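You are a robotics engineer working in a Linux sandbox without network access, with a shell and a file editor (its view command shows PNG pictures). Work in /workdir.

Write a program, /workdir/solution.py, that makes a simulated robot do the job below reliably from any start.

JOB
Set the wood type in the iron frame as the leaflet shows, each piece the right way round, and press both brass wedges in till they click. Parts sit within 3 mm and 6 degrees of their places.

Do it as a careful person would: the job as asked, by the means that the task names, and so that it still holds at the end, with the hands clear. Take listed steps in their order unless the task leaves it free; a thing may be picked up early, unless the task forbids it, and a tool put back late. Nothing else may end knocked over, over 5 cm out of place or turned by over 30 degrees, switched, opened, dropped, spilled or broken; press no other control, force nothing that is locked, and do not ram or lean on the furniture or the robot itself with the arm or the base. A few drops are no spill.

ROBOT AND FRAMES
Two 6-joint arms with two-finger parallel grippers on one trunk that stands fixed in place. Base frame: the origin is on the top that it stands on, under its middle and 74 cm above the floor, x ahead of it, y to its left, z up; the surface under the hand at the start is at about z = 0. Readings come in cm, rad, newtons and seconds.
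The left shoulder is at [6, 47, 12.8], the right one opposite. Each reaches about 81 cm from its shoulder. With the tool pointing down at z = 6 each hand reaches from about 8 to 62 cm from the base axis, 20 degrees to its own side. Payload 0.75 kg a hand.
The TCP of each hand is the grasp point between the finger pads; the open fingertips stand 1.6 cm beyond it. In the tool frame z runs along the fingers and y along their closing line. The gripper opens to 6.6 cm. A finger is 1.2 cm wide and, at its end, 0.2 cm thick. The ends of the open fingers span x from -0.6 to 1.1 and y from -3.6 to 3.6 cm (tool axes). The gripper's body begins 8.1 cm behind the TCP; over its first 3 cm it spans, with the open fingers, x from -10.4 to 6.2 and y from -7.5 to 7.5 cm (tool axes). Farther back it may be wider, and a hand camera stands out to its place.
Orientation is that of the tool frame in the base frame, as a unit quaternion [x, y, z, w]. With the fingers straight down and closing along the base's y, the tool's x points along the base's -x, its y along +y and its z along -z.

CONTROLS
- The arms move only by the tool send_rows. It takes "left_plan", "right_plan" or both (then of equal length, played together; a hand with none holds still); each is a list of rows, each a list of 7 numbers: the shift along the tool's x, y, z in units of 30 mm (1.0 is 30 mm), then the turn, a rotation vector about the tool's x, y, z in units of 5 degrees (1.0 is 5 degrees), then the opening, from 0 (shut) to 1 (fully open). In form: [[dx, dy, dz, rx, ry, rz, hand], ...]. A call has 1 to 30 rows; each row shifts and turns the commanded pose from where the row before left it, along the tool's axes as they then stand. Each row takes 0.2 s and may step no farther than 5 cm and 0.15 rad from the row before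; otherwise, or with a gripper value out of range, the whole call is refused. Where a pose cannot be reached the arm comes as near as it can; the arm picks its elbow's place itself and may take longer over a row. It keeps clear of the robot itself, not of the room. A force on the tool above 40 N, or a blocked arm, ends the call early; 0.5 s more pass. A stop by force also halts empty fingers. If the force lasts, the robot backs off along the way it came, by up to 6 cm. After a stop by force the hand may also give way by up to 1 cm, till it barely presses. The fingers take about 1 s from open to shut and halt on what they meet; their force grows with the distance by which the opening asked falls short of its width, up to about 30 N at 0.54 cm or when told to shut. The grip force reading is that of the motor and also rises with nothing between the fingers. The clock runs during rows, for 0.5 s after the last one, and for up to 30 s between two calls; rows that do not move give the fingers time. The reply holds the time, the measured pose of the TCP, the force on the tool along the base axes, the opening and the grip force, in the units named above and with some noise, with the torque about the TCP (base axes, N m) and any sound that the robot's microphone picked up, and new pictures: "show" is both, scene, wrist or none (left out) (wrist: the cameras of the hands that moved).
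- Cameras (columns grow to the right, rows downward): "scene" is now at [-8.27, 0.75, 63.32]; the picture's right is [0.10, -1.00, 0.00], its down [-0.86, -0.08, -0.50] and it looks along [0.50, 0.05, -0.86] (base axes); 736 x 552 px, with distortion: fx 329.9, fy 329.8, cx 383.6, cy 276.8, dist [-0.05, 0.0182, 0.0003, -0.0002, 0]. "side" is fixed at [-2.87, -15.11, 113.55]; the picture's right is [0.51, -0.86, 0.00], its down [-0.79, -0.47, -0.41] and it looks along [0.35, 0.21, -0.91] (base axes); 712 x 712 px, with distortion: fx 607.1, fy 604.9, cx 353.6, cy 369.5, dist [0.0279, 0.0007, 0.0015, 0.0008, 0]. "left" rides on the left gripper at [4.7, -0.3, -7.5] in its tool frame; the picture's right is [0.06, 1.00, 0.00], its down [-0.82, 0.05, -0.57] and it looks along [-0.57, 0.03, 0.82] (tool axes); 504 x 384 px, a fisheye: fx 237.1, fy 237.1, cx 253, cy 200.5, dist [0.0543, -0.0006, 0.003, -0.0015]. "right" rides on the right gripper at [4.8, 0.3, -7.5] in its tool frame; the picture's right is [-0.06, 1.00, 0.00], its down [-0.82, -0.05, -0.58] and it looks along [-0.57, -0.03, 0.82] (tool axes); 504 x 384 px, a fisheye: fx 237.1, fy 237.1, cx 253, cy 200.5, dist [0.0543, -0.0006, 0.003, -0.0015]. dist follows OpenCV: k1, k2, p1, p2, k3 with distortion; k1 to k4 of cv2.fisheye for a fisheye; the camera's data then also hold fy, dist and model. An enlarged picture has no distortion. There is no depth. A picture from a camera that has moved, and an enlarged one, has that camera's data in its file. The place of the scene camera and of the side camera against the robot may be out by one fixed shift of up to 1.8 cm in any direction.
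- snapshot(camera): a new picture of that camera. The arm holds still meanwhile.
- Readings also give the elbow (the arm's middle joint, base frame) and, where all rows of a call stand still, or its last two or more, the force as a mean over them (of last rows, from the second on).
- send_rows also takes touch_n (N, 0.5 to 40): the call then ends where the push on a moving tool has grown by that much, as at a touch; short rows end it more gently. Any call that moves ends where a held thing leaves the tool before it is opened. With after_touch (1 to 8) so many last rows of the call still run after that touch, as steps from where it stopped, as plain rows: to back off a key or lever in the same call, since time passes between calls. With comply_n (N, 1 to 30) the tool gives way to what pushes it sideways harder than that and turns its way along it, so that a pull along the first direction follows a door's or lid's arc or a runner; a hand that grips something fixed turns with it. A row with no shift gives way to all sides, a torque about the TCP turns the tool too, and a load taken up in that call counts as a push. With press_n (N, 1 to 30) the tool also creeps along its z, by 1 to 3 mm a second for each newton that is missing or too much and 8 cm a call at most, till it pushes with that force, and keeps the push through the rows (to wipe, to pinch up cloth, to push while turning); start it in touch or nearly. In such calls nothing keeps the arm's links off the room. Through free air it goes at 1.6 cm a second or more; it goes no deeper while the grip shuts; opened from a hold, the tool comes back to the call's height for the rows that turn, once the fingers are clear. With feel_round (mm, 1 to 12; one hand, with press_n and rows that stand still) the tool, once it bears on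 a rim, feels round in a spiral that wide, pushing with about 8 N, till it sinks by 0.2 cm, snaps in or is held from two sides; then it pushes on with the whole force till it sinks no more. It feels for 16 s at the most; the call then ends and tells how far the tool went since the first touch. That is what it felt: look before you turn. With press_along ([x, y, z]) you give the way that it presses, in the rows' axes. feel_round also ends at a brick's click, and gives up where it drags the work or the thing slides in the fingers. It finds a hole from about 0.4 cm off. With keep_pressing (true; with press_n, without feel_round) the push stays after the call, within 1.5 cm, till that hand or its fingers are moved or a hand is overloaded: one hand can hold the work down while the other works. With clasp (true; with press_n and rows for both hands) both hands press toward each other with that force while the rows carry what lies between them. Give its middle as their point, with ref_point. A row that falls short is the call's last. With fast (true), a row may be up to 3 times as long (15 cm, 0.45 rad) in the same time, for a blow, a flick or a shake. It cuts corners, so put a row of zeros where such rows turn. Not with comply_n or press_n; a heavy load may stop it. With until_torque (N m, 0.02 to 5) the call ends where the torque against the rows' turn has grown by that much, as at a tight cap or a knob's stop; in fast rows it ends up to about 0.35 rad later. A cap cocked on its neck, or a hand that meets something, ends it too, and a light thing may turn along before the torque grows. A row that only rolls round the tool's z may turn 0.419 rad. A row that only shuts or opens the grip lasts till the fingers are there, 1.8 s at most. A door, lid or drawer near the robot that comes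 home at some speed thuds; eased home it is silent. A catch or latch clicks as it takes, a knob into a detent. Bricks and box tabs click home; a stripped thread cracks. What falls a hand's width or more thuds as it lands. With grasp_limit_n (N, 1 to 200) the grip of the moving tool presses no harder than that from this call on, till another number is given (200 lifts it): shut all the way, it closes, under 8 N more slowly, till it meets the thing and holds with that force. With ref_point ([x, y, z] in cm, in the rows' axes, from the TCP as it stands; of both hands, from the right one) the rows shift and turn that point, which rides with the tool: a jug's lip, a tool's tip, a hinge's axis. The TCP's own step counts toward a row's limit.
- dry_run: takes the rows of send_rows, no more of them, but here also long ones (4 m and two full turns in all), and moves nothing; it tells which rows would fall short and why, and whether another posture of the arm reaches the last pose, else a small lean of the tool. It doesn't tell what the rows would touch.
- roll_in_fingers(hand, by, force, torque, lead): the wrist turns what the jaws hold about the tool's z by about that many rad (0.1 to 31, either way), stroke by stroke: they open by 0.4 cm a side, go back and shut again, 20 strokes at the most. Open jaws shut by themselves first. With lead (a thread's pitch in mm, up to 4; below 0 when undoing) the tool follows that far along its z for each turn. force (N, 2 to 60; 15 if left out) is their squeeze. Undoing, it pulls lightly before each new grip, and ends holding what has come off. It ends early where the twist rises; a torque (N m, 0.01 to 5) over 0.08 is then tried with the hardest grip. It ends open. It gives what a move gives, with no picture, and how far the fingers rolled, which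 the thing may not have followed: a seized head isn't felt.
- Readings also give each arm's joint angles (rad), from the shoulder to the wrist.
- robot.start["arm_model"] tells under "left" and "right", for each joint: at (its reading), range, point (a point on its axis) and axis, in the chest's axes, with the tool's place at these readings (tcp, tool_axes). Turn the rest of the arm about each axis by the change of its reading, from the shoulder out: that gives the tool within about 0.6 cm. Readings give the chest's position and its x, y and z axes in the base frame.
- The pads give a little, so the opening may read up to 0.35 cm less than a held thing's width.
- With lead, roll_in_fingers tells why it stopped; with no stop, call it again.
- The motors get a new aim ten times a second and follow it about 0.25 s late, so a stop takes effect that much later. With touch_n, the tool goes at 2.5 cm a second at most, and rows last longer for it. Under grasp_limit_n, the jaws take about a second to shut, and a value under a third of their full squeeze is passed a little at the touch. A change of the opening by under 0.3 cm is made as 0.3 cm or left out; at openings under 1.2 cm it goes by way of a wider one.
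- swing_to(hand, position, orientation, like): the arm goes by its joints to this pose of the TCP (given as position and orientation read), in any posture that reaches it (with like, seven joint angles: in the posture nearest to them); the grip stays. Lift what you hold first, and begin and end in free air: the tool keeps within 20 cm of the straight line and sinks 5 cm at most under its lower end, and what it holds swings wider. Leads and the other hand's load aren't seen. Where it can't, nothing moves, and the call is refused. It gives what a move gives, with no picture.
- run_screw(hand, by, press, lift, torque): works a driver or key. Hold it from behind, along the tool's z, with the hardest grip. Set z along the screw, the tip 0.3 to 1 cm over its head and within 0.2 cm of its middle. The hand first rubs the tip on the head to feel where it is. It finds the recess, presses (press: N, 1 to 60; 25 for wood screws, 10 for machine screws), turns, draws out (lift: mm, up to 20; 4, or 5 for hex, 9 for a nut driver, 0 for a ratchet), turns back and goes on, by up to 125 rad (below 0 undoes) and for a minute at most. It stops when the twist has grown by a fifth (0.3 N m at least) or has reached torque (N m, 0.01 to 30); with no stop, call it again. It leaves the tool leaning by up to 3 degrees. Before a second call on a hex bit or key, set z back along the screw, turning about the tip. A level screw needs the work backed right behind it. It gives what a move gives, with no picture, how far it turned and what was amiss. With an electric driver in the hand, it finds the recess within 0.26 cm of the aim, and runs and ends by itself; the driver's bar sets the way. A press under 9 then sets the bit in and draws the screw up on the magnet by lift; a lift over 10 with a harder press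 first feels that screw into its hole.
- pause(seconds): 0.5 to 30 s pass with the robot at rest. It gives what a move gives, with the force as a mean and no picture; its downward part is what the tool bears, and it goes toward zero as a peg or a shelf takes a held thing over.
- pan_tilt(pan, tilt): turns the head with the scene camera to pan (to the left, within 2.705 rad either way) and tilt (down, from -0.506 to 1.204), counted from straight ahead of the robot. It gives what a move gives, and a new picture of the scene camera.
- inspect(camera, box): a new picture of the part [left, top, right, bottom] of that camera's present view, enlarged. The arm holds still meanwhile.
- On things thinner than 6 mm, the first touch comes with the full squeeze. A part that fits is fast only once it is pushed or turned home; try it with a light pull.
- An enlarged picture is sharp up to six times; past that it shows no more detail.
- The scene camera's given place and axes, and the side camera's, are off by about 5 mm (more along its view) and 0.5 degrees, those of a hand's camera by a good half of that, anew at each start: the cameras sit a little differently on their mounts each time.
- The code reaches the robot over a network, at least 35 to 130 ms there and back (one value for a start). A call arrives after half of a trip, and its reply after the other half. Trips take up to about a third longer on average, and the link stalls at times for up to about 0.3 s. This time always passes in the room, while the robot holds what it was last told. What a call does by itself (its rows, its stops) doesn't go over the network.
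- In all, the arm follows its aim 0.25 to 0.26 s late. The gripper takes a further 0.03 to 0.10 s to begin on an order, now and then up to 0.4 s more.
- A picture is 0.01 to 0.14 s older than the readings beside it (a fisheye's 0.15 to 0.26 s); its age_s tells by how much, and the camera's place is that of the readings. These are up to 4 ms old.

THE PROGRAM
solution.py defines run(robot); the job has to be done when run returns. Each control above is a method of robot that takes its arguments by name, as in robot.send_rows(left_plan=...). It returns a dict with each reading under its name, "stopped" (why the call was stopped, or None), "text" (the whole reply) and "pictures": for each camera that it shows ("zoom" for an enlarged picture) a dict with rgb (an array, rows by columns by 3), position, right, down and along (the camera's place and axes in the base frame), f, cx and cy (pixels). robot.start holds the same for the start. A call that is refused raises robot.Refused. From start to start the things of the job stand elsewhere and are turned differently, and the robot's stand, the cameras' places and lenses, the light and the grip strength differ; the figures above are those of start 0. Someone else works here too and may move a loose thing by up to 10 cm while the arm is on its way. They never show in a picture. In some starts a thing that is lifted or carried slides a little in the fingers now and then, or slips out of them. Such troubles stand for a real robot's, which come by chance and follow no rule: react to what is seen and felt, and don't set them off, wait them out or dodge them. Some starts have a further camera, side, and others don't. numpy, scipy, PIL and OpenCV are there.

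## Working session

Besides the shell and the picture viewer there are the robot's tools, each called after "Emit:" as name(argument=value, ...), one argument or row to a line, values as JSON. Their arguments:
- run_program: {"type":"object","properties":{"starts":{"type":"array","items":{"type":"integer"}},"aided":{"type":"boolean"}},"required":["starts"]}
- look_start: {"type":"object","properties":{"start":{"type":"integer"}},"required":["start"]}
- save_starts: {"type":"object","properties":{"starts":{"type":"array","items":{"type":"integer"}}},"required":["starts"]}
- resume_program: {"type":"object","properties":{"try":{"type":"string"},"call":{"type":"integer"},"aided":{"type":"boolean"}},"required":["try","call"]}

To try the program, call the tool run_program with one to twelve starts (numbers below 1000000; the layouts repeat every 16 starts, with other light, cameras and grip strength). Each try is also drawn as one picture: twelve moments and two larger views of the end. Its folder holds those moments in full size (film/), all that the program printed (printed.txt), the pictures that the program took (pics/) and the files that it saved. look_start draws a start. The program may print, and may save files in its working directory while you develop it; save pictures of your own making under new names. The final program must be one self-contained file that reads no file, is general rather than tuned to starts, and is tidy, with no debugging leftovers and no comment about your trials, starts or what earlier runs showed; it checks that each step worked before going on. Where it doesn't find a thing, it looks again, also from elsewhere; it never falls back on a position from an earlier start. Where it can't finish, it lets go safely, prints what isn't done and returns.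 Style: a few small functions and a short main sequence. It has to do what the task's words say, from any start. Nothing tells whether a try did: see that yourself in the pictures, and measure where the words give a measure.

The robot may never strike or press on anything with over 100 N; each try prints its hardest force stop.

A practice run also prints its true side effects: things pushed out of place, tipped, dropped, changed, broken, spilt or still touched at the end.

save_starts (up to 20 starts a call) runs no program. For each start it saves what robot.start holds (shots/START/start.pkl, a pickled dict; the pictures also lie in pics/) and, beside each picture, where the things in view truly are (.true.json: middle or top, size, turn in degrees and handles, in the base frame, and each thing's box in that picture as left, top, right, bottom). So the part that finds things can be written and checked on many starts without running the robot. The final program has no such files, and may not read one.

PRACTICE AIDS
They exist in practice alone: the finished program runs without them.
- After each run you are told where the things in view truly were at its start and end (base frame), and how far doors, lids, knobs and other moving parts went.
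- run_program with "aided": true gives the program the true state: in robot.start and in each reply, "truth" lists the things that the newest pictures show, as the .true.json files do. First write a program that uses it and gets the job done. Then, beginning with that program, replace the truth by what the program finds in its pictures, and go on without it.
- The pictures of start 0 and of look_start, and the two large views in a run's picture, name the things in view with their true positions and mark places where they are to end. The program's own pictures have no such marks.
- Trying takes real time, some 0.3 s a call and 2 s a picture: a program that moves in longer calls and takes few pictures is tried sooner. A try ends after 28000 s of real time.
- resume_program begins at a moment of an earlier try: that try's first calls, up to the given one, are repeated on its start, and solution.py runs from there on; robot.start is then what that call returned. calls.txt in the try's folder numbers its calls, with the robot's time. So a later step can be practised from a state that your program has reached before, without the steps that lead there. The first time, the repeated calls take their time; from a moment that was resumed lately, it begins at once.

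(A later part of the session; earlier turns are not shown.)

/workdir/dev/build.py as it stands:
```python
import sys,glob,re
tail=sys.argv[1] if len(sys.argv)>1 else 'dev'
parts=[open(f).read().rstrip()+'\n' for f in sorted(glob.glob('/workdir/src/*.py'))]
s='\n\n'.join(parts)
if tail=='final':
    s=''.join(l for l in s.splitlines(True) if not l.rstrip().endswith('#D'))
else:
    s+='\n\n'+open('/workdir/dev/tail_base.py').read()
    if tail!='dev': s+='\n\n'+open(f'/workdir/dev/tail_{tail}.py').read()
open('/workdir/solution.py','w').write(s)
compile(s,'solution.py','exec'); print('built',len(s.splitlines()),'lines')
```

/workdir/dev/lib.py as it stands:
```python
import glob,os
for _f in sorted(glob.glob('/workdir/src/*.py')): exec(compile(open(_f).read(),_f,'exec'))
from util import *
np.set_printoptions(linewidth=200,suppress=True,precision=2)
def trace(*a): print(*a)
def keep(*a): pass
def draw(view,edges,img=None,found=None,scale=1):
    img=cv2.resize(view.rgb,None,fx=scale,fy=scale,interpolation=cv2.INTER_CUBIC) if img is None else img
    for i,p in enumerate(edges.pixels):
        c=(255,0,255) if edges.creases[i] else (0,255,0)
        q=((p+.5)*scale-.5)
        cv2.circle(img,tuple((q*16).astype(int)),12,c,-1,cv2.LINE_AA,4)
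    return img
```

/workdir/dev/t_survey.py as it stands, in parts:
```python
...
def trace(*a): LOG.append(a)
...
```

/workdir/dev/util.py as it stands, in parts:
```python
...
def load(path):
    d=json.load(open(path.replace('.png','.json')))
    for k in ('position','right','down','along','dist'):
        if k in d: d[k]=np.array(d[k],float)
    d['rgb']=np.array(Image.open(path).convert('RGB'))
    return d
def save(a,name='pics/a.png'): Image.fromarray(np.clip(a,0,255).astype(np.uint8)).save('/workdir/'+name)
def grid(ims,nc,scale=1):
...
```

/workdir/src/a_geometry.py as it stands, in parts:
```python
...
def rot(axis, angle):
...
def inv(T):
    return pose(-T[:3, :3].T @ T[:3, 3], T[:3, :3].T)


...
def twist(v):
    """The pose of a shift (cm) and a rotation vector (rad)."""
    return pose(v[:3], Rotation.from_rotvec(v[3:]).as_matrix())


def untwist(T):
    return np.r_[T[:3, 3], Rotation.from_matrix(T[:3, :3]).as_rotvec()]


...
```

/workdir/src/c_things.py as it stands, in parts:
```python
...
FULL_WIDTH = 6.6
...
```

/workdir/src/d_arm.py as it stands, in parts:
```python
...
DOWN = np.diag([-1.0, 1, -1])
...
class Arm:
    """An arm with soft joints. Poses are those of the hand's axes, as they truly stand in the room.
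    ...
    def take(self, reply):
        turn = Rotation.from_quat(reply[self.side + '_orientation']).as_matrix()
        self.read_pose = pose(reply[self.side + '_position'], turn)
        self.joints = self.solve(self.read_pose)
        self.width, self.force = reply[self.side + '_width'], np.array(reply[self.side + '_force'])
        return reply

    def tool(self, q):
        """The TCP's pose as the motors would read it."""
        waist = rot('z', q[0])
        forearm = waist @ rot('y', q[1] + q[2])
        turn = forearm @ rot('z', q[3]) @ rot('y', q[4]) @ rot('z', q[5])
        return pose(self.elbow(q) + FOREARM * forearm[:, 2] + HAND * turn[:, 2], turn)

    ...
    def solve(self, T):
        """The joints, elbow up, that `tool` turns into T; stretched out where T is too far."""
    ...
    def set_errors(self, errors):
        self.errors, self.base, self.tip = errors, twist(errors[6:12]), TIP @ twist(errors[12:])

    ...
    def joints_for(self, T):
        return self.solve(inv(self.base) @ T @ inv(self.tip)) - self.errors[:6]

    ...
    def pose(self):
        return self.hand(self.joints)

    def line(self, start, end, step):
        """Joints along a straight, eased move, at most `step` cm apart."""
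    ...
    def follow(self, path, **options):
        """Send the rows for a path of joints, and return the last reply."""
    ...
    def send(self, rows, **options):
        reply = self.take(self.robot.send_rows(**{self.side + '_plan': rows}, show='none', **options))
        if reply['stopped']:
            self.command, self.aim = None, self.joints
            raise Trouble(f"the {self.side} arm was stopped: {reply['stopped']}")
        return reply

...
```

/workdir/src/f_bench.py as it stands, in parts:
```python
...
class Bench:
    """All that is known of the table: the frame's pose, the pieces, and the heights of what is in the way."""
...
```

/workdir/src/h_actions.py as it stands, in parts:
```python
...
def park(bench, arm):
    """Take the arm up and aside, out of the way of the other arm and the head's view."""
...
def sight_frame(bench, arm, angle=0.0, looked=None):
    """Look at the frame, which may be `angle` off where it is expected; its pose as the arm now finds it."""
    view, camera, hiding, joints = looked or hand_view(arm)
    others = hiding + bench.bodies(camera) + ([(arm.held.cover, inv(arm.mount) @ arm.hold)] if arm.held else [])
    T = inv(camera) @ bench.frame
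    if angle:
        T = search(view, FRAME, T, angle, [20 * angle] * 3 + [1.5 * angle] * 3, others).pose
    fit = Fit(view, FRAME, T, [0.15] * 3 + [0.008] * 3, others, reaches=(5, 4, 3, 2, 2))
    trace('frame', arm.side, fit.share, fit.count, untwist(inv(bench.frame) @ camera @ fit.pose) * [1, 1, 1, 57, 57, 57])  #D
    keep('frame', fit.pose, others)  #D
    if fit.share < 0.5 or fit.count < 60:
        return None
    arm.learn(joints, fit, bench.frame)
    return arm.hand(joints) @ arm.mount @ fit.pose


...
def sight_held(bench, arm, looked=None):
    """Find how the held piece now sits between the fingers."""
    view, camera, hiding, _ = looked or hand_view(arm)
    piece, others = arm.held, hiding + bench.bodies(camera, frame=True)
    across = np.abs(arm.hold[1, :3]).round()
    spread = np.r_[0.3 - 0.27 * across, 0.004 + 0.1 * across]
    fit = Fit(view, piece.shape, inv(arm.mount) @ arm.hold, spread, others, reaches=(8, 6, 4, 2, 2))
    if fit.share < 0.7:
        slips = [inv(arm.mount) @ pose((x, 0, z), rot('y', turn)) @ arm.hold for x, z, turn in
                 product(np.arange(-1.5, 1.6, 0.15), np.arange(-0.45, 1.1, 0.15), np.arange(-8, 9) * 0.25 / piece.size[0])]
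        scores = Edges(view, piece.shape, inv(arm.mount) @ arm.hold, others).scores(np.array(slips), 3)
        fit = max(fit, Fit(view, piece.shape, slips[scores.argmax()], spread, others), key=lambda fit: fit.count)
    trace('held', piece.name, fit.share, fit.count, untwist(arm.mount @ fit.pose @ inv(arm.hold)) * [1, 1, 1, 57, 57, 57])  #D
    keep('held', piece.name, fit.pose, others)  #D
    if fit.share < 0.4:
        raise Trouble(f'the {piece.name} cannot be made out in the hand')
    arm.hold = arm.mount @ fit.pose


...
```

```bash
cd /workdir; ls runs/009_start0/pics | grep png | tail -22 | tr '\n' ' '; ls runs/009_start0/film; cat runs/009_start0/printed.txt | tail -20
```

```text
033_left.png 036_left.png 040_left.png 044_left.png 048_left.png 051_left.png 054_left.png 058_left.png 066_zoom.png 067_right.png 070_right.png 074_right.png 080_right.png 082_right.png 085_right.png 089_right.png 091_right.png 094_right.png 101_right.png 107_right.png 124_right.png 127_right.png 00_0s.png
01_18s.png
02_24s.png
03_42s.png
04_57s.png
05_82s.png
06_95s.png
07_116s.png
08_131s.png
09_162s.png
10_183s.png
11_209s.png
  File "solution.py", line 1464, in run
    try: _main(L)
         ~~~~~^^^
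  File "solution.py", line 1421, in run
    set_piece(bench, far_stick)
    ~~~~~~~~~^^^^^^^^^^^^^^^^^^
  File "solution.py", line 1400, in set_piece
    move = next_move(bench, piece)
  File "solution.py", line 1076, in next_move
    raise Trouble(f'no hand can get at the {piece.name}')
<run_path>.Trouble: no hand can get at the far stick
Traceback (most recent call last):
  File "solution.py", line 1467, in run
    pickle.dump(L.log,open('log.pkl','wb')); pickle.dump(_keep,open('keep.pkl','wb')); trace('cpu',time.process_time()-t0)
                                             ~~~~~~~~~~~^^^^^^^^^^^^^^^^^^^^^^^^^^^^^
_pickle.PicklingError: Can't pickle <class '<run_path>.Shape'>: import of module '<run_path>' failed
```

View /workdir/runs/009_start0/film.png

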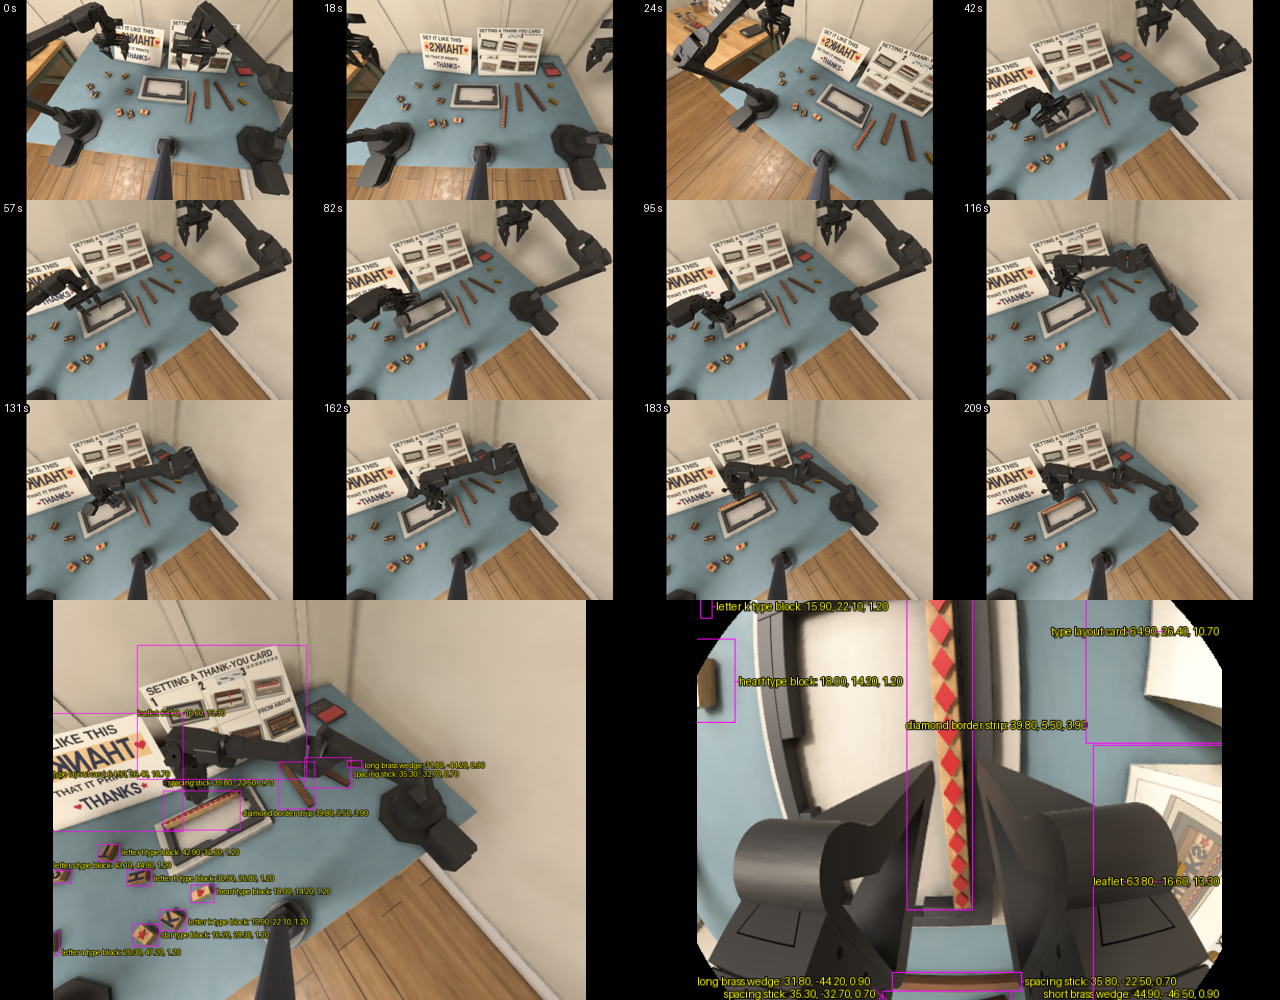

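```bash
cd /workdir; cat > dev/show.py <<'E'
import sys
from util import *
run=sys.argv[1]; ims=[]
for k in sys.argv[2:]:
    for f in sorted(glob.glob(f'/workdir/runs/{run}/pics/{int(k):03d}_*.png')):
        im=np.array(Image.open(f).convert('RGB')); im=cv2.resize(im,(504,384),interpolation=cv2.INTER_AREA)
        cv2.putText(im,k,(5,20),0,0.7,(255,255,0),2); ims.append(im)
save(grid(ims,min(3,len(ims))))
E
cd dev; python show.py 009_start0 89 94 101 107 124 127; grep -n "" ../runs/009_start0/calls.txt | tail -32 | cut -c1-200
```

```text
73:73 170.9 s send_rows
74:74 171.0 s snapshot
75:75 172.4 s send_rows
76:76 174.2 s send_rows
77:77 176.5 s send_rows
78:78 183.1 s send_rows
79:79 183.9 s send_rows
80:80 183.9 s snapshot
81:81 186.1 s send_rows
82:82 186.8 s send_rows
83:83 187.6 s send_rows
84:84 188.4 s send_rows
85:85 189.3 s send_rows
86:86 189.3 s snapshot
87:87 190.9 s send_rows
88:88 191.6 s send_rows
89:89 192.4 s send_rows
90:90 193.1 s send_rows
91:91 194.5 s send_rows
92:92 195.2 s send_rows
93:93 196.0 s send_rows
94:94 196.7 s send_rows
95:95 197.5 s send_rows
96:96 199.0 s send_rows
97:97 202.4 s send_rows
98:98 203.6 s send_rows
99:99 204.5 s send_rows
100:100 205.7 s send_rows
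101:101 205.7 s snapshot
102:102 207.5 s send_rows
103:103 209.0 s send_rows
104:104 209.1 s snapshot
```

View /workdir/pics/a.png

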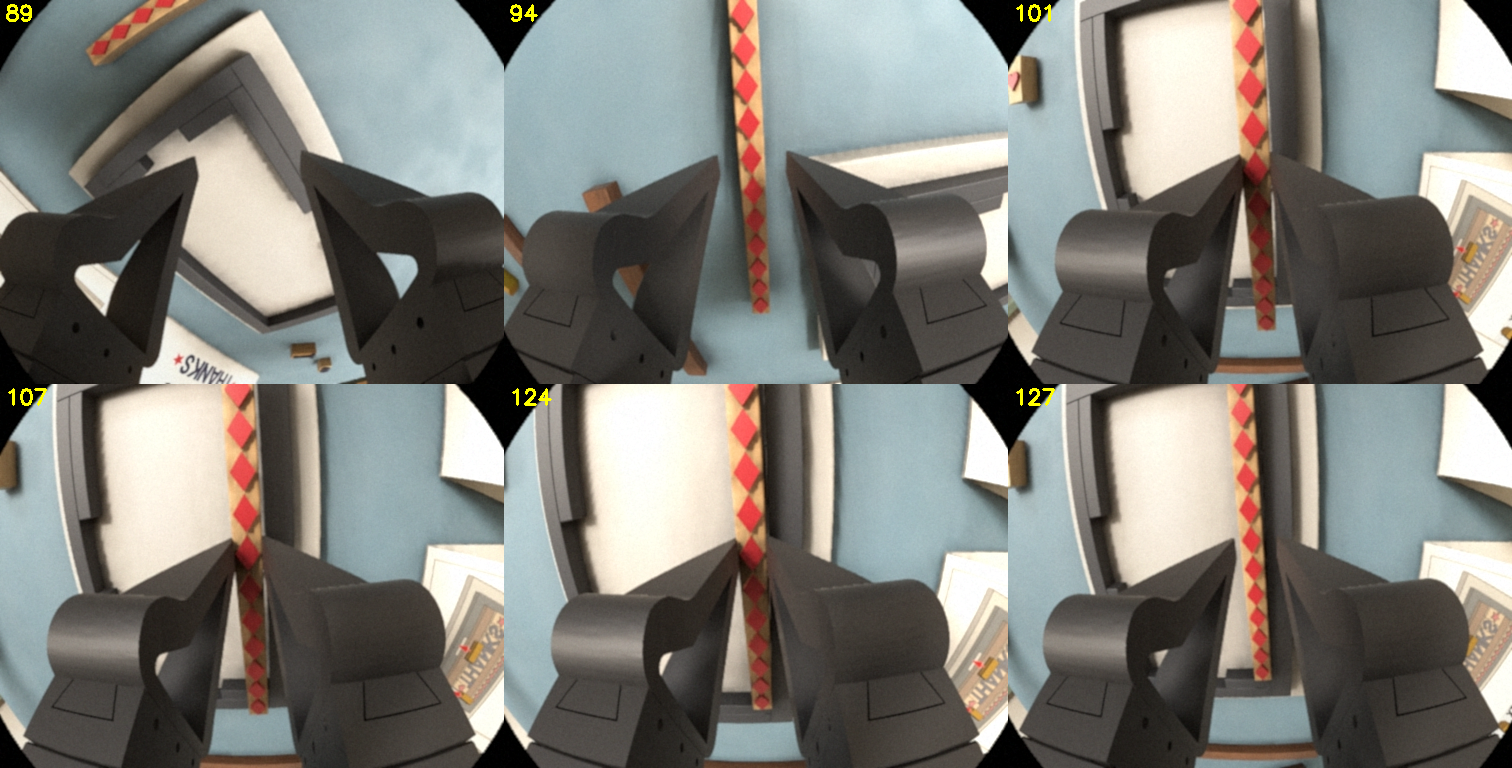

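```bash
cd /workdir; sed -i 's/pickle.dump(_keep,open(.keep.pkl.,.wb.)); /pickle.dump(_keep,open("keep.pkl","wb")); /' dev/tail_base.py; sed -i "s/keep('frame', fit.pose, others)/keep('frame', fit.pose)/; s/keep('piece', piece.name, fit.pose, .*#D/keep('piece', piece.name, fit.pose)  #D/; s/keep('held', piece.name, fit.pose, others)/keep('held', piece.name, fit.pose)/" src/h_actions.py
cat > dev/joints.py <<'E'
from lib import *
class FakeRobot:
    def __init__(s,start): s.start=start
def bare_arm(side):
    a=Arm.__new__(Arm); a.side=side; a.shoulder=np.array([6,47 if side=='left' else -47,12.8]); a.set_errors(np.zeros(18)); return a
def history(log,side):
    """per call: (n, t, list of commanded joints, measured joints)"""
    a=bare_arm(side); T=None; out=[]
    for n,(name,kw,d) in enumerate(log):
        cm=[]
        if name=='swing_to' and kw['hand']==side:
            T=pose(kw['position'],Rotation.from_quat(kw['orientation']).as_matrix()); cm=[a.solve(T)]
        elif name=='send_rows' and side+'_plan' in kw and T is not None:
            for r in kw[side+'_plan']:
                T=T@twist(np.array(r[:6])*np.r_[[3.]*3,[np.radians(5)]*3]); cm.append(a.solve(T))
        if cm:
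            q=a.solve(pose(d[side+'_position'],Rotation.from_quat(d[side+'_orientation']).as_matrix()))
            out.append((n,d['t'],np.array(cm),q,np.array(d[side+'_force'])))
    return out
if __name__=='__main__':
    import sys
    log=pickle.load(open('/workdir/runs/'+sys.argv[1]+'/log.pkl','rb'))
    H=history(log,sys.argv[2]); np.set_printoptions(precision=1)
    for (n0,t0,c0,q0,_),(n,t,c,q,f) in zip(H,H[1:]):
        if n>=int(sys.argv[3]):
            print(n,len(c),'q %.2f %.2f'%(q[1],q[2]),'|',' | '.join('%6.1f %6.1f %5.1f'%((c[-1,j]-c0[-1,j])*1e3,(q[j]-q0[j])*1e3,(q[j]-c[-1,j])*1e3) for j in (0,1,2,4)))
E
cd dev; echo "cols: dcmd dmeas lag for waist, shoulder, elbow, wristpitch"; python joints.py 009_start0 right 50
```

```text
cols: dcmd dmeas lag for waist, shoulder, elbow, wristpitch
52 28 q 0.38 1.31 |  915.3  907.7  -4.3 |  822.7  818.0   2.0 | -337.2 -320.4  19.9 | -505.0 -510.5  -3.0
55 28 q 0.63 1.01 | -128.4 -122.4   1.7 |  244.2  249.1   6.9 | -292.0 -301.6  10.4 |   45.8   55.1   6.2
57 30 q 0.59 1.13 |  168.3  165.5  -1.0 |  -70.2  -38.9  38.2 |  133.7  122.2  -1.1 | -336.2 -338.5   4.0
58 2 q 0.59 1.13 |    1.5   -0.1  -2.6 |    0.0   -1.9  36.3 |    0.6    4.5   2.8 |   -2.6   -5.8   0.8
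60 30 q 0.58 1.16 |   11.1    9.4  -4.3 |   -5.3   -4.2  37.3 |   31.5   25.0  -3.7 |   94.9   98.6   4.5
61 30 q 0.59 1.20 |   11.3   12.0  -3.6 |   33.8    6.7  10.3 |   41.9   44.8  -0.8 |   91.3   89.1   2.3
62 4 q 0.59 1.20 |    0.2    0.7  -3.1 |    0.1    1.2  11.3 |    0.9   -1.1  -2.8 |    1.4    3.7   4.6
64 26 q 0.76 0.83 | -144.0 -138.6   2.2 |  162.6  162.5  11.2 | -378.0 -367.6   7.5 |  218.7  215.8   1.8
66 24 q 0.61 1.09 |   24.5   19.0  -3.2 | -171.6 -140.6  42.3 |  269.4  254.6  -7.2 | -392.7 -382.8  11.7
68 30 q 0.56 1.22 |   35.5   35.4  -3.3 |  -50.9  -55.2  38.0 |  125.4  132.0  -0.6 |   95.2   83.6   0.1
69 20 q 0.54 1.28 |   20.1   19.3  -4.1 |  -17.5  -18.8  36.6 |   64.3   59.0  -6.0 |   45.3   50.9   5.8
71 26 q 0.27 1.72 |  -95.4  -91.6  -0.3 | -266.5 -272.8  30.4 |  442.2  443.5  -4.7 |  -87.9  -89.7   4.0
73 11 q 0.34 1.78 |   -0.0   -0.7  -1.0 |   91.5   67.2   6.1 |   50.4   51.9  -3.1 | -115.1 -114.2   4.9
75 4 q 0.35 1.80 |    0.0   -0.3  -1.3 |   20.4   18.0   3.7 |   22.1   23.0  -2.2 |  -42.7  -44.8   2.8
76 3 q 0.35 1.80 |    0.0    0.5  -0.8 |    0.0    1.0   4.7 |    0.0    1.0  -1.2 |    0.0   -1.2   1.6
77 9 q 0.27 1.72 |   -0.0    0.3  -0.5 | -109.2  -80.4  33.4 |  -94.3  -81.0  12.2 |  166.2  160.9  -3.7
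78 30 q 0.90 0.61 |  -24.5  -22.1   1.9 |  655.0  627.9   6.3 | -1120.8 -1112.6  20.5 |  190.1  188.2  -5.5
79 1 q 0.92 0.58 |   -0.0    0.1   2.0 |    3.5   15.6  18.5 |   -6.6  -30.1  -3.0 |    2.4   17.8   9.9
81 6 q 0.92 0.65 |    0.0   -0.6   1.4 |    7.4    1.5  12.6 |   72.3   71.6  -3.8 |  -64.2  -67.6   6.5
82 1 q 0.92 0.65 |    0.0    1.4   2.8 |  -32.5   -3.4  41.8 |   -0.0    6.1   2.4 |    0.0   -1.2   5.3
83 1 q 0.91 0.64 |    0.0   -1.6   1.2 |   -2.0   -2.6  41.2 |  -21.2  -11.3  12.2 |    0.0   -1.6   3.7
84 1 q 0.91 0.66 |   -0.0   -0.4   0.8 |    0.0    0.5  41.7 |   22.4   15.9   5.7 |    0.0   -4.3  -0.5
85 1 q 0.91 0.65 |    7.2    2.3  -4.0 |    0.0   -2.1  39.6 |  -18.0  -12.7  11.0 |    0.0    3.3   2.8
87 2 q 0.90 0.66 |   -0.0    2.5  -1.5 |  -13.8   -6.3  47.2 |   28.2   12.8  -4.4 |  -19.0  -14.4   7.4
88 1 q 0.90 0.67 |    0.0    0.0  -1.5 |   -3.9   -5.4  45.7 |    4.0   10.0   1.6 |    0.0   -7.1   0.3
89 1 q 0.90 0.65 |    0.0   -0.7  -2.2 |   -0.0   -2.2  43.5 |  -16.9  -18.0   0.5 |    7.4   13.2   6.1
90 1 q 0.90 0.67 |   -0.0    0.0  -2.2 |    0.0   -1.9  41.5 |   14.9   19.3   4.9 |   -8.0  -17.3  -3.2
91 4 q 0.91 0.70 |    0.0    0.2  -2.0 |   36.6   10.1  15.1 |   33.6   29.6   0.9 |  -33.1  -27.3   2.5
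92 1 q 0.90 0.70 |   -0.0    1.5  -0.5 |  -35.3   -1.1  49.3 |    0.0    2.5   3.3 |    0.0    1.6   4.1
93 1 q 0.90 0.69 |    0.0    0.1  -0.4 |   -1.0   -1.9  48.5 |    0.0   -8.0  -4.7 |   -2.0    5.3  11.4
94 1 q 0.90 0.69 |    0.0    0.3  -0.2 |   -0.0    0.5  48.9 |    1.3    0.1  -5.9 |   -5.3  -11.7   5.1
95 1 q 0.90 0.69 |    0.0   -1.0  -1.2 |    0.0   -0.4  48.5 |    4.6    0.7  -9.7 |    0.0    0.4   5.5
96 5 q 0.86 0.78 |  -12.7   -9.4   2.2 |  -40.3  -43.4  45.4 |   77.6   82.7  -4.7 |  -33.4  -31.0   7.8
97 14 q 0.92 0.66 |   18.0   13.2  -2.6 |  102.1   64.7   8.0 | -134.5 -113.2  16.6 |   98.8   87.4  -3.6
98 3 q 0.95 0.63 |    0.0   -2.5  -5.1 |   16.4   22.5  14.1 |  -17.4  -35.8  -1.8 |    1.0   11.0   6.4
99 2 q 0.94 0.65 |    2.4    5.6  -1.8 |  -34.2   -5.2  43.1 |   21.9   17.6  -6.1 |  -12.4  -10.4   8.3
100 3 q 0.97 0.60 |  -13.3   -5.6   5.9 |   59.2   26.7  10.6 |  -61.9  -49.3   6.6 |   27.8   24.3   4.8
102 3 q 0.97 0.59 |    0.0   -3.6   2.3 |    0.0    4.3  14.9 |    0.0   -6.7  -0.1 |    0.0   -3.6   1.3
103 5 q 0.99 0.47 |   -0.0    0.1   2.4 |   20.8   13.7   7.9 | -139.3 -121.9  17.3 |  108.0  102.8  -3.9
```

```bash
cd /workdir/dev; cat > /tmp/t.py <<'E'
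from joints import *
log=pickle.load(open('/workdir/runs/009_start0/log.pkl','rb'))
np.set_printoptions(precision=4)
print({k:v for k,v in log[85][2].items() if k not in('truth','pictures')})
print(log[86][2]['pictures'], log[86][2].keys())
a=bare_arm('right')
for n in range(81,96):
    d=log[n][2]
    if 'right_position' not in d: continue
    q=a.solve(pose(d['right_position'],Rotation.from_quat(d['right_orientation']).as_matrix()))
    r=np.array(d['right_joint angles']); r=r[[0,1,3,4,5,6]]
    print(n,r,np.round((q-r)*1e3,1), np.round(a.tool(r)[:3,3]-d['right_position'],3))
E
PYTHONPATH=. python /tmp/t.py
```

```text
Traceback (most recent call last):
  File "/tmp/t.py", line 1, in <module>
    from joints import *
  File "/workdir/dev/joints.py", line 1, in <module>
    from lib import *
  File "/workdir/dev/lib.py", line 2, in <module>
    for _f in sorted(glob.glob('/workdir/src/*.py')): exec(compile(open(_f).read(),_f,'exec'))
                                                      ~~~~^^^^^^^^^^^^^^^^^^^^^^^^^^^^^^^^^^^^
  File "/workdir/src/0_head.py", line 6, in <module>
    import cv2
ModuleNotFoundError: No module named 'cv2'
```

```bash
cd /workdir/dev; echo $PYTHONPATH; cp /tmp/t.py t_tmp.py; python t_tmp.py
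```

```text
{'stopped': None, 'text': "t: 189.3\nleft_position: [24.97, 42.79, 34.06]\nleft_orientation: [-0.028, 0.999, 0.006, -0.017]\nleft_force: [0.1, 0.4, 0.1]\nleft_wrist_torque: [0.0, 0.03, 0.01]\nleft_width: 4.5\nleft_grip_force: 0.1\nleft_joint angles: [0.222, -0.445, 0.0, 1.62, -0.003, 2.004, 0.274]\nleft_elbow: [-1.33, 48.6, 42.39]\nright_position: [39.55, 5.01, 7.63]\nright_orientation: [0.686, 0.715, 0.102, -0.083]\nright_force: [-1.2, -1.8, -3.8]\nright_wrist_torque: [0.2, -0.07, -0.01]\nright_width: 1.08\nright_grip_force: 30.1\nright_joint angles: [0.955, 0.911, 0.0, 0.644, 0.136, 1.358, 2.47]\nright_elbow: [21.79, -24.69, 26.5]\nright joints allow a turn about the tool's z of: [0.524, -5.411]\nchest position: [0.02, -0.01, 12.8]\nchest axes: [[1.0, 0.0, 0.0], [0.0, 1.0, 0.0], [0.0, 0.0, 1.0]]\nhead pan, tilt: [-0.6, 0.998]", 't': 189.3, 'left_position': [24.97, 42.79, 34.06], 'left_orientation': [-0.028, 0.999, 0.006, -0.017], 'left_force': [0.1, 0.4, 0.1], 'left_wrist_torque': [0.0, 0.03, 0.01], 'left_width': 4.5, 'left_grip_force': 0.1, 'left_joint angles': [0.222, -0.445, 0.0, 1.62, -0.003, 2.004, 0.274], 'left_elbow': [-1.33, 48.6, 42.39], 'right_position': [39.55, 5.01, 7.63], 'right_orientation': [0.686, 0.715, 0.102, -0.083], 'right_force': [-1.2, -1.8, -3.8], 'right_wrist_torque': [0.2, -0.07, -0.01], 'right_width': 1.08, 'right_grip_force': 30.1, 'right_joint angles': [0.955, 0.911, 0.0, 0.644, 0.136, 1.358, 2.47], 'right_elbow': [21.79, -24.69, 26.5], "right joints allow a turn about the tool's z of": [0.524, -5.411], 'chest position': [0.02, -0.01, 12.8], 'chest axes': [[1.0, 0.0, 0.0], [0.0, 1.0, 0.0], [0.0, 0.0, 1.0]], 'head pan, tilt': [-0.6, 0.998]}
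{'right': {'position': array([39.49,  7.68, 16.14]), 'right': array([ 0.9996, -0.0201,  0.0185]), 'down': array([-0.0252, -0.9389,  0.3431]), 'along': array([ 0.0104, -0.3434, -0.9391]), 'f': 237.1, 'cx': 253.0, 'cy': 200.5, 'fy': 237.1, 'dist': array([ 0.0543, -0.0006,  0.003 , -0.0015]), 'model': 'fisheye', 'age_s': 0.185}} dict_keys(['stopped', 'text', 'taken', 'truth', 'pictures'])
81 [0.953 0.916 0.649 0.145 1.36  2.47 ] [ 0.3  2.6 -1.5 -0.4  2.2 -0.7] [0.026 0.019 0.122]
82 [0.953 0.916 0.651 0.15  1.363 2.47 ] [ 1.7 -0.7  2.6 -3.3 -2.   0.2] [ 0.039 -0.013  0.045]
83 [0.953 0.913 0.642 0.145 1.36  2.466] [ 0.1 -0.3  0.3  0.  -0.5 -0.6] [ 0.002 -0.01  -0.012]
84 [0.953 0.913 0.658 0.143 1.356 2.468] [-0.3  0.2  0.1  1.6 -0.8 -0.1] [ 0.004 -0.018  0.01 ]
85 [0.955 0.911 0.644 0.136 1.358 2.47 ] [0.  0.1 1.4 0.3 0.5 0.9] [0.028 0.026 0.057]
87 [0.956 0.904 0.66  0.148 1.344 2.468] [ 1.6  0.8 -1.8 -0.6  0.1  1.3] [ 0.057 -0.068 -0.006]
88 [0.956 0.899 0.67  0.145 1.335 2.459] [ 1.6  0.4 -1.7 -1.   2.  -0.1] [ 0.074 -0.037 -0.021]
89 [0.956 0.897 0.651 0.143 1.351 2.466] [ 0.9  0.2 -0.7  1.3 -0.8  0.2] [ 0.05  -0.066 -0.017]
90 [0.956 0.897 0.665 0.143 1.335 2.466] [ 0.9 -1.7  4.5  1.3 -2.1  2. ] [ 0.086 -0.013  0.042]
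91 [0.956 0.904 0.702 0.138 1.302 2.456] [ 1.1  1.5 -2.9 -2.5  3.6  1.6] [0.031 0.007 0.014]
92 [0.958 0.904 0.703 0.143 1.306 2.457] [ 0.6  0.4 -1.4 -1.1  1.1  1.1] [ 0.01  -0.01  -0.015]
93 [0.958 0.902 0.693 0.145 1.312 2.457] [0.6 0.5 0.6 0.3 0.5 0.3] [ 0.052 -0.005  0.053]
94 [0.958 0.901 0.696 0.14  1.299 2.457] [ 0.9  2.  -2.3 -2.4  1.8  0.8] [ 0.011 -0.004  0.058]
95 [0.958 0.901 0.698 0.133 1.299 2.457] [-0.1  1.5 -3.6  0.8  2.1  0.4] [-0.003 -0.024 -0.02 ]
```

```bash
cd /workdir; cat > dev/tail_p2.py <<'E'
def raw(arm, commands):
    poses = [arm.tool(q) for q in [arm.command] + list(commands)]
    units = np.r_[[3.0] * 3, [np.radians(5)] * 3]
    rows = [[*(untwist(inv(A) @ B) / units), arm.opening / FULL_WIDTH] for A, B in zip(poses, poses[1:])]
    arm.command = np.array(commands[-1])
    return arm.send(rows)
def ease(a,b,n): return [a+(b-a)*t for t in (1-np.cos(np.linspace(0,np.pi,n+1)[1:]))/2]
def _main(robot):
    bench = Bench(robot)
    for arm in bench.arms: park(bench, arm)
    arm = bench.arms[1]
    rng=np.random.default_rng(0)
    for place in ((38,4,12),(27,-15,12)):
        T=pose(place, rot('z',np.pi/2)@DOWN@rot('y',0.1))
        q0=arm.joints_for(T); trace('q0',q0)
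        arm.follow(arm.line(arm.aim,q0,3))
        for k in range(4): arm.take(robot.pause(seconds=0.5))
        c0=arm.command.copy()
        # slow hysteresis loops of all joints at once, eased steps
        amp=np.array([2,8,6,2,2,2])/1000
        for k in [1]*6+[-1]*12+[1]*6:
            raw(arm, ease(arm.command,arm.command+k*amp,3)+[arm.command+k*amp]*2)
        # dither
        f=np.array([3.5,3.5+12*1.1,9.5,3.7,3.7,3.7])/1000
        for half in (1,2):
          for trial in range(8):
            c=c0+rng.normal(size=6)*0.006
            amps=np.linspace(1.5,0.5,12 if half==1 else 10)
            seq=[]
            for i,a in enumerate(amps): seq+=[c+(-1)**i*a*f]*half
            raw(arm, seq+[c]*2)
            arm.take(robot.pause(seconds=0.5))
        arm.aim=arm.joints
E
python dev/build.py p2
```

```text
built 1502 lines
```

Emit:
run_program(
  starts=[0],
)

```text
start 0: the program ran to its end; ended at 276 s after 127 calls; force stops 0; side effects: none; picture: runs/010_start0/film.png
truly, at the start (base frame, cm): star type block middle [16.2, 28.3, 1.2], turned -61.0 degrees; letter s type block middle [43.1, 44.9, 1.2], turned 151.0 degrees; letter k type block middle [15.9, 22.1, 1.2], turned 122.0 degrees; letter n type block middle [31.8, 52.8, 1.2], turned -43.0 degrees; letter a type block middle [26.3, 47.2, 1.2], turned 87.0 degrees; letter h type block middle [30.9, 26.8, 1.2], turned 162.0 degrees; letter t type block middle [42.9, 32.6, 1.2], turned 56.0 degrees; heart type block middle [18.0, 14.2, 1.2], turned -5.0 degrees; diamond border strip middle [25.1, -12.3, 1.2], turned -8.0 degrees; spacing stick middle [35.3, -32.7, 0.7], turned -157.0 degrees; spacing stick middle [35.8, -22.5, 0.7], turned -2.0 degrees; long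 brass wedge middle [31.8, -44.2, 0.9], turned -135.0 degrees; short brass wedge middle [44.9, -46.5, 0.9], turned -168.0 degrees; type layout card middle [64.9, 26.4, 10.7], turned -98.0 degrees; leaflet middle [63.8, -16.6, 13.3], turned -88.0 degrees
truly, at the end (base frame, cm): star type block middle [16.2, 28.3, 1.2], turned -61.0 degrees; letter s type block middle [43.1, 44.9, 1.2], turned 151.0 degrees; letter k type block middle [15.9, 22.1, 1.2], turned 122.0 degrees; letter n type block middle [31.8, 52.8, 1.2], turned -43.0 degrees; letter a type block middle [26.3, 47.2, 1.2], turned 87.0 degrees; letter h type block middle [30.9, 26.8, 1.2], turned 162.0 degrees; letter t type block middle [42.9, 32.6, 1.2], turned 56.0 degrees; heart type block middle [18.0, 14.2, 1.2], turned -5.0 degrees; diamond border strip middle [25.1, -12.3, 1.2], turned -8.0 degrees; spacing stick middle [35.3, -32.7, 0.7], turned -157.0 degrees; spacing stick middle [35.8, -22.5, 0.7], turned -2.0 degrees; long brass wedge middle [31.8, -44.2, 0.9], turned -135.0 degrees; short brass wedge middle [44.9, -46.5, 0.9], turned -168.0 degrees; leaflet middle [63.8, -16.6, 13.3], turned -88.0 degrees
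```

```bash
cd /workdir/dev; cat > t_tmp.py <<'E'
from joints import *
log=pickle.load(open('/workdir/runs/010_start0/log.pkl','rb'))
np.set_printoptions(precision=1)
H={h[0]:h for h in history(log,'right')}
c=None;q0=None
for n,(name,kw,d) in enumerate(log):
    if n<8 or 'right_joint angles' not in d: continue
    r=np.array(d['right_joint angles'])[[0,1,3,4,5,6]]
    if n in H: c=H[n][2][-1]
    if name=='send_rows' and len(kw['right_plan'])>22 or q0 is None: q0=r
    print(n,name[:4],len(kw.get('right_plan',[])),'cmd',np.round((c-q0)*1e3).astype(int),'lag',np.round((r-c)*1e3).astype(int),d['right_position'])
    if n>68: break
E
python t_tmp.py
```

```text
Traceback (most recent call last):
  File "/workdir/dev/t_tmp.py", line 11, in <module>
    print(n,name[:4],len(kw.get('right_plan',[])),'cmd',np.round((c-q0)*1e3).astype(int),'lag',np.round((r-c)*1e3).astype(int),d['right_position'])
                                                                  ~^~~
TypeError: unsupported operand type(s) for -: 'NoneType' and 'float'
```

```bash
cd /workdir/dev; sed -i 's/if n<8 or .right_joint angles. not in d: continue/if n not in H and name!="pause": continue/' t_tmp.py; python t_tmp.py
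```

```text
3 swin 0 cmd [ 3 -4 -4  1  2  4] lag [-3  4  4 -1 -2 -4] [28.14, -6.26, 27.54]
4 send 30 cmd [  2 -20   3  -3   0  -1] lag [-2 20 -3  3  0  1] [27.13, -31.7, 32.94]
5 send 15 cmd [-472 -177  112   -3   47 -295] lag [ 6 13 -2  3  2  0] [26.46, -43.72, 33.64]
6 send 30 cmd [  3  28 -89  -3  38  -5] lag [ -3 -28  89   3 -38   5] [35.41, 0.32, 11.78]
7 paus 0 cmd [  3  28 -89  -3  38  -5] lag [ -3 -28  89   3 -38   5] [35.42, 0.33, 11.77]
8 paus 0 cmd [  3  28 -89  -3  38  -5] lag [ -3 -28  87   3 -38   5] [35.42, 0.34, 11.77]
9 paus 0 cmd [  3  28 -89  -3  38  -5] lag [ -3 -28  87   3 -38   5] [35.42, 0.35, 11.76]
10 paus 0 cmd [  3  28 -89  -3  38  -5] lag [ -3 -28  87   1 -38   5] [35.42, 0.35, 11.75]
11 send 5 cmd [  5  42 -95  -1  46  -3] lag [ -5 -31 100   1 -52   1] [35.38, 0.36, 10.98]
12 send 5 cmd [   7   56 -101    1   54   -2] lag [ -3 -26 129   3 -63   0] [35.06, 0.28, 9.36]
13 send 5 cmd [   9   70 -107    3   62    0] lag [ -4 -30 124   1 -62   2] [34.96, 0.25, 9.08]
14 send 5 cmd [  11   79 -103    5   65    2] lag [ -4 -23 108   0 -55   1] [34.79, 0.21, 8.51]
15 send 5 cmd [ 13  87 -97   7  67   4] lag [ -4 -17  64  -2 -32   1] [34.71, 0.25, 8.81]
16 send 5 cmd [ 15  95 -91   9  69   6] lag [ -3 -16  63   0 -28  -3] [34.34, 0.19, 8.22]
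17 send 5 cmd [ 13  87 -97   7  67   4] lag [ -1   2  39   2 -15  -1] [34.42, 0.28, 8.42]
18 send 5 cmd [  11   79 -103    5   65    2] lag [  1  14  33   2 -11   1] [34.48, 0.35, 8.53]
19 send 5 cmd [   9   70 -107    3   62    0] lag [  3  25  32  -1 -10   2] [34.61, 0.42, 8.61]
20 send 5 cmd [   7   56 -101    1   54   -2] lag [  4  26  38   1 -11   2] [34.77, 0.41, 8.99]
21 send 5 cmd [  5  42 -95  -1  46  -3] lag [  0   4  82   3 -38   1] [35.09, 0.45, 9.63]
22 send 5 cmd [  3  28 -89  -3  38  -5] lag [ 2 25 19  3 -3  0] [35.17, 0.55, 10.82]
23 send 5 cmd [  1  14 -83  -5  30  -7] lag [  3  25  39   0 -11  -2] [35.35, 0.49, 10.86]
24 send 5 cmd [ -1   1 -77  -7  22  -8] lag [ 1 46 -2  0  9 -2] [35.59, 0.46, 11.29]
25 send 5 cmd [ -3 -13 -71  -8  14 -10] lag [  1  19  50  -1 -23   1] [35.87, 0.56, 12.05]
26 send 5 cmd [ -5 -27 -65 -10   6 -11] lag [  3  33  23   1 -10   1] [35.93, 0.65, 12.64]
27 send 5 cmd [ -7 -41 -59 -12  -2 -13] lag [ 4 24 22  3 -5  1] [36.04, 0.58, 13.73]
28 send 5 cmd [ -9 -55 -53 -14 -10 -14] lag [ 2 17  2  0  3  0] [36.31, 0.51, 15.3]
29 send 5 cmd [ -7 -41 -59 -12  -2 -13] lag [  0  -1  31   2 -11  -1] [36.26, 0.46, 14.86]
30 send 5 cmd [ -5 -27 -65 -10   6 -11] lag [-2 10  0  0  1 -3] [36.25, 0.47, 14.56]
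31 send 5 cmd [ -3 -13 -71  -8  14 -10] lag [ -2 -13  55  -2 -21   1] [36.05, 0.34, 13.63]
32 send 5 cmd [ -1   1 -77  -7  22  -8] lag [ -2  -4  35  -2 -15  -2] [35.94, 0.41, 13.13]
33 send 5 cmd [  1  14 -83  -5  30  -7] lag [ -3  26 -15  -2  13   0] [35.73, 0.39, 12.24]
34 send 5 cmd [  3  28 -89  -3  38  -5] lag [-3  7  7  0 -2  0] [35.6, 0.44, 12.05]
35 send 14 cmd [  4  31 -93  -2  38  -3] lag [  0  -3  42   0 -19  -1] [35.39, 0.56, 11.57]
36 paus 0 cmd [  4  31 -93  -2  38  -3] lag [  0  -3  42   0 -19  -1] [35.39, 0.56, 11.55]
37 send 14 cmd [ 11  30 -85 -10  30  -4] lag [  0   3  24   0 -11   2] [35.22, 0.78, 11.61]
38 paus 0 cmd [ 11  30 -85 -10  30  -4] lag [  0   3  24   0 -11   2] [35.22, 0.78, 11.59]
39 send 14 cmd [-11  20 -82  -7  27  -6] lag [  3   6  38  -2 -12   6] [36.09, 0.09, 11.46]
40 paus 0 cmd [-11  20 -82  -7  27  -6] lag [  3  10  33  -2 -10  -3] [36.1, 0.1, 11.48]
41 send 14 cmd [  5  34 -89   5  33  -3] lag [ -1  -1  56   2 -25   1] [35.27, 0.61, 10.77]
42 paus 0 cmd [  5  34 -89   5  33  -3] lag [ -1  -1  56   2 -25   1] [35.27, 0.61, 10.8]
43 send 14 cmd [  8  25 -85  -8  31  -3] lag [  1   5  53  -1 -19   3] [35.23, 0.56, 11.01]
44 paus 0 cmd [  8  25 -85  -8  31  -3] lag [  1   5  53  -1 -19   3] [35.23, 0.57, 11.04]
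45 send 14 cmd [ -3  26 -88   0  38  -3] lag [ -2 -15 116   4 -54  -1] [35.64, 0.15, 10.34]
46 paus 0 cmd [ -3  26 -88   0  38  -3] lag [ -2 -15 117   4 -54  -1] [35.64, 0.15, 10.36]
47 send 14 cmd [ -1  32 -94   6  35   4] lag [ -1  -6  52   1 -23   1] [35.55, 0.5, 11.47]
48 paus 0 cmd [ -1  32 -94   6  35   4] lag [ -1  -6  50   1 -21   1] [35.55, 0.51, 11.48]
49 send 14 cmd [ 11  35 -91  -5  48   7] lag [  0 -26 133   0 -68  -2] [34.93, 0.43, 10.03]
50 paus 0 cmd [ 11  35 -91  -5  48   7] lag [  0 -26 134   0 -68  -2] [34.93, 0.43, 10.05]
51 send 22 cmd [ 14  38 -92 -10  40  -1] lag [ -2  -6  53   0 -21  -1] [34.98, 0.63, 11.04]
52 paus 0 cmd [ 14  38 -92 -10  40  -1] lag [ -2  -6  53   0 -21  -1] [34.99, 0.63, 11.05]
53 send 22 cmd [ -5  33 -92   1  33  -9] lag [  0  -8  66   1 -28   2] [35.75, 0.34, 11.11]
54 paus 0 cmd [ -5  33 -92   1  33  -9] lag [  0  -8  67   1 -30   2] [35.75, 0.34, 11.06]
55 send 22 cmd [   0   32 -100   -6   50   -7] lag [  0   0  77   1 -38   5] [35.46, 0.28, 10.67]
56 paus 0 cmd [   0   32 -100   -6   50   -7] lag [  0  -2  79   1 -38   5] [35.45, 0.27, 10.67]
57 send 22 cmd [ 12  40 -93 -16  42  -1] lag [  0 -12  82  -1 -42   1] [35.18, 0.56, 10.51]
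58 paus 0 cmd [ 12  40 -93 -16  42  -1] lag [  0 -12  82  -1 -42   1] [35.18, 0.56, 10.51]
59 send 22 cmd [   9   36 -100  -11   45    0] lag [  0 -25 136   2 -68   5] [35.19, 0.44, 10.15]
60 paus 0 cmd [   9   36 -100  -11   45    0] lag [  0 -27 138   2 -70   5] [35.18, 0.44, 10.15]
61 send 22 cmd [  3  42 -91  -7  37 -12] lag [  1 -12  84   2 -41   3] [35.42, 0.46, 10.27]
62 paus 0 cmd [  3  42 -91  -7  37 -12] lag [  1 -12  85   2 -43   3] [35.41, 0.45, 10.22]
63 send 22 cmd [ -5  36 -93   5  37   5] lag [ 0 18  5  2 -2  2] [35.64, 0.48, 11.09]
64 paus 0 cmd [ -5  36 -93   5  37   5] lag [ 0 18  7  2 -2  2] [35.64, 0.48, 11.08]
65 send 22 cmd [  1  35 -87  -7  37   1] lag [  1 -19 125   0 -60   2] [35.43, 0.21, 9.83]
66 paus 0 cmd [  1  35 -87  -7  37   1] lag [  1 -21 125   2 -58   2] [35.43, 0.21, 9.88]
67 send 10 cmd [ -10 -841 1336    7 -529   25] lag [ 5 30  1  0  3 -2] [26.86, -14.31, 13.4]
68 paus 0 cmd [ -10 -841 1336    7 -529   25] lag [ 5 30  2  0  3 -2] [26.85, -14.33, 13.4]
69 paus 0 cmd [ -10 -841 1336    7 -529   25] lag [ 5 28  2  0  3 -2] [26.85, -14.35, 13.41]
```

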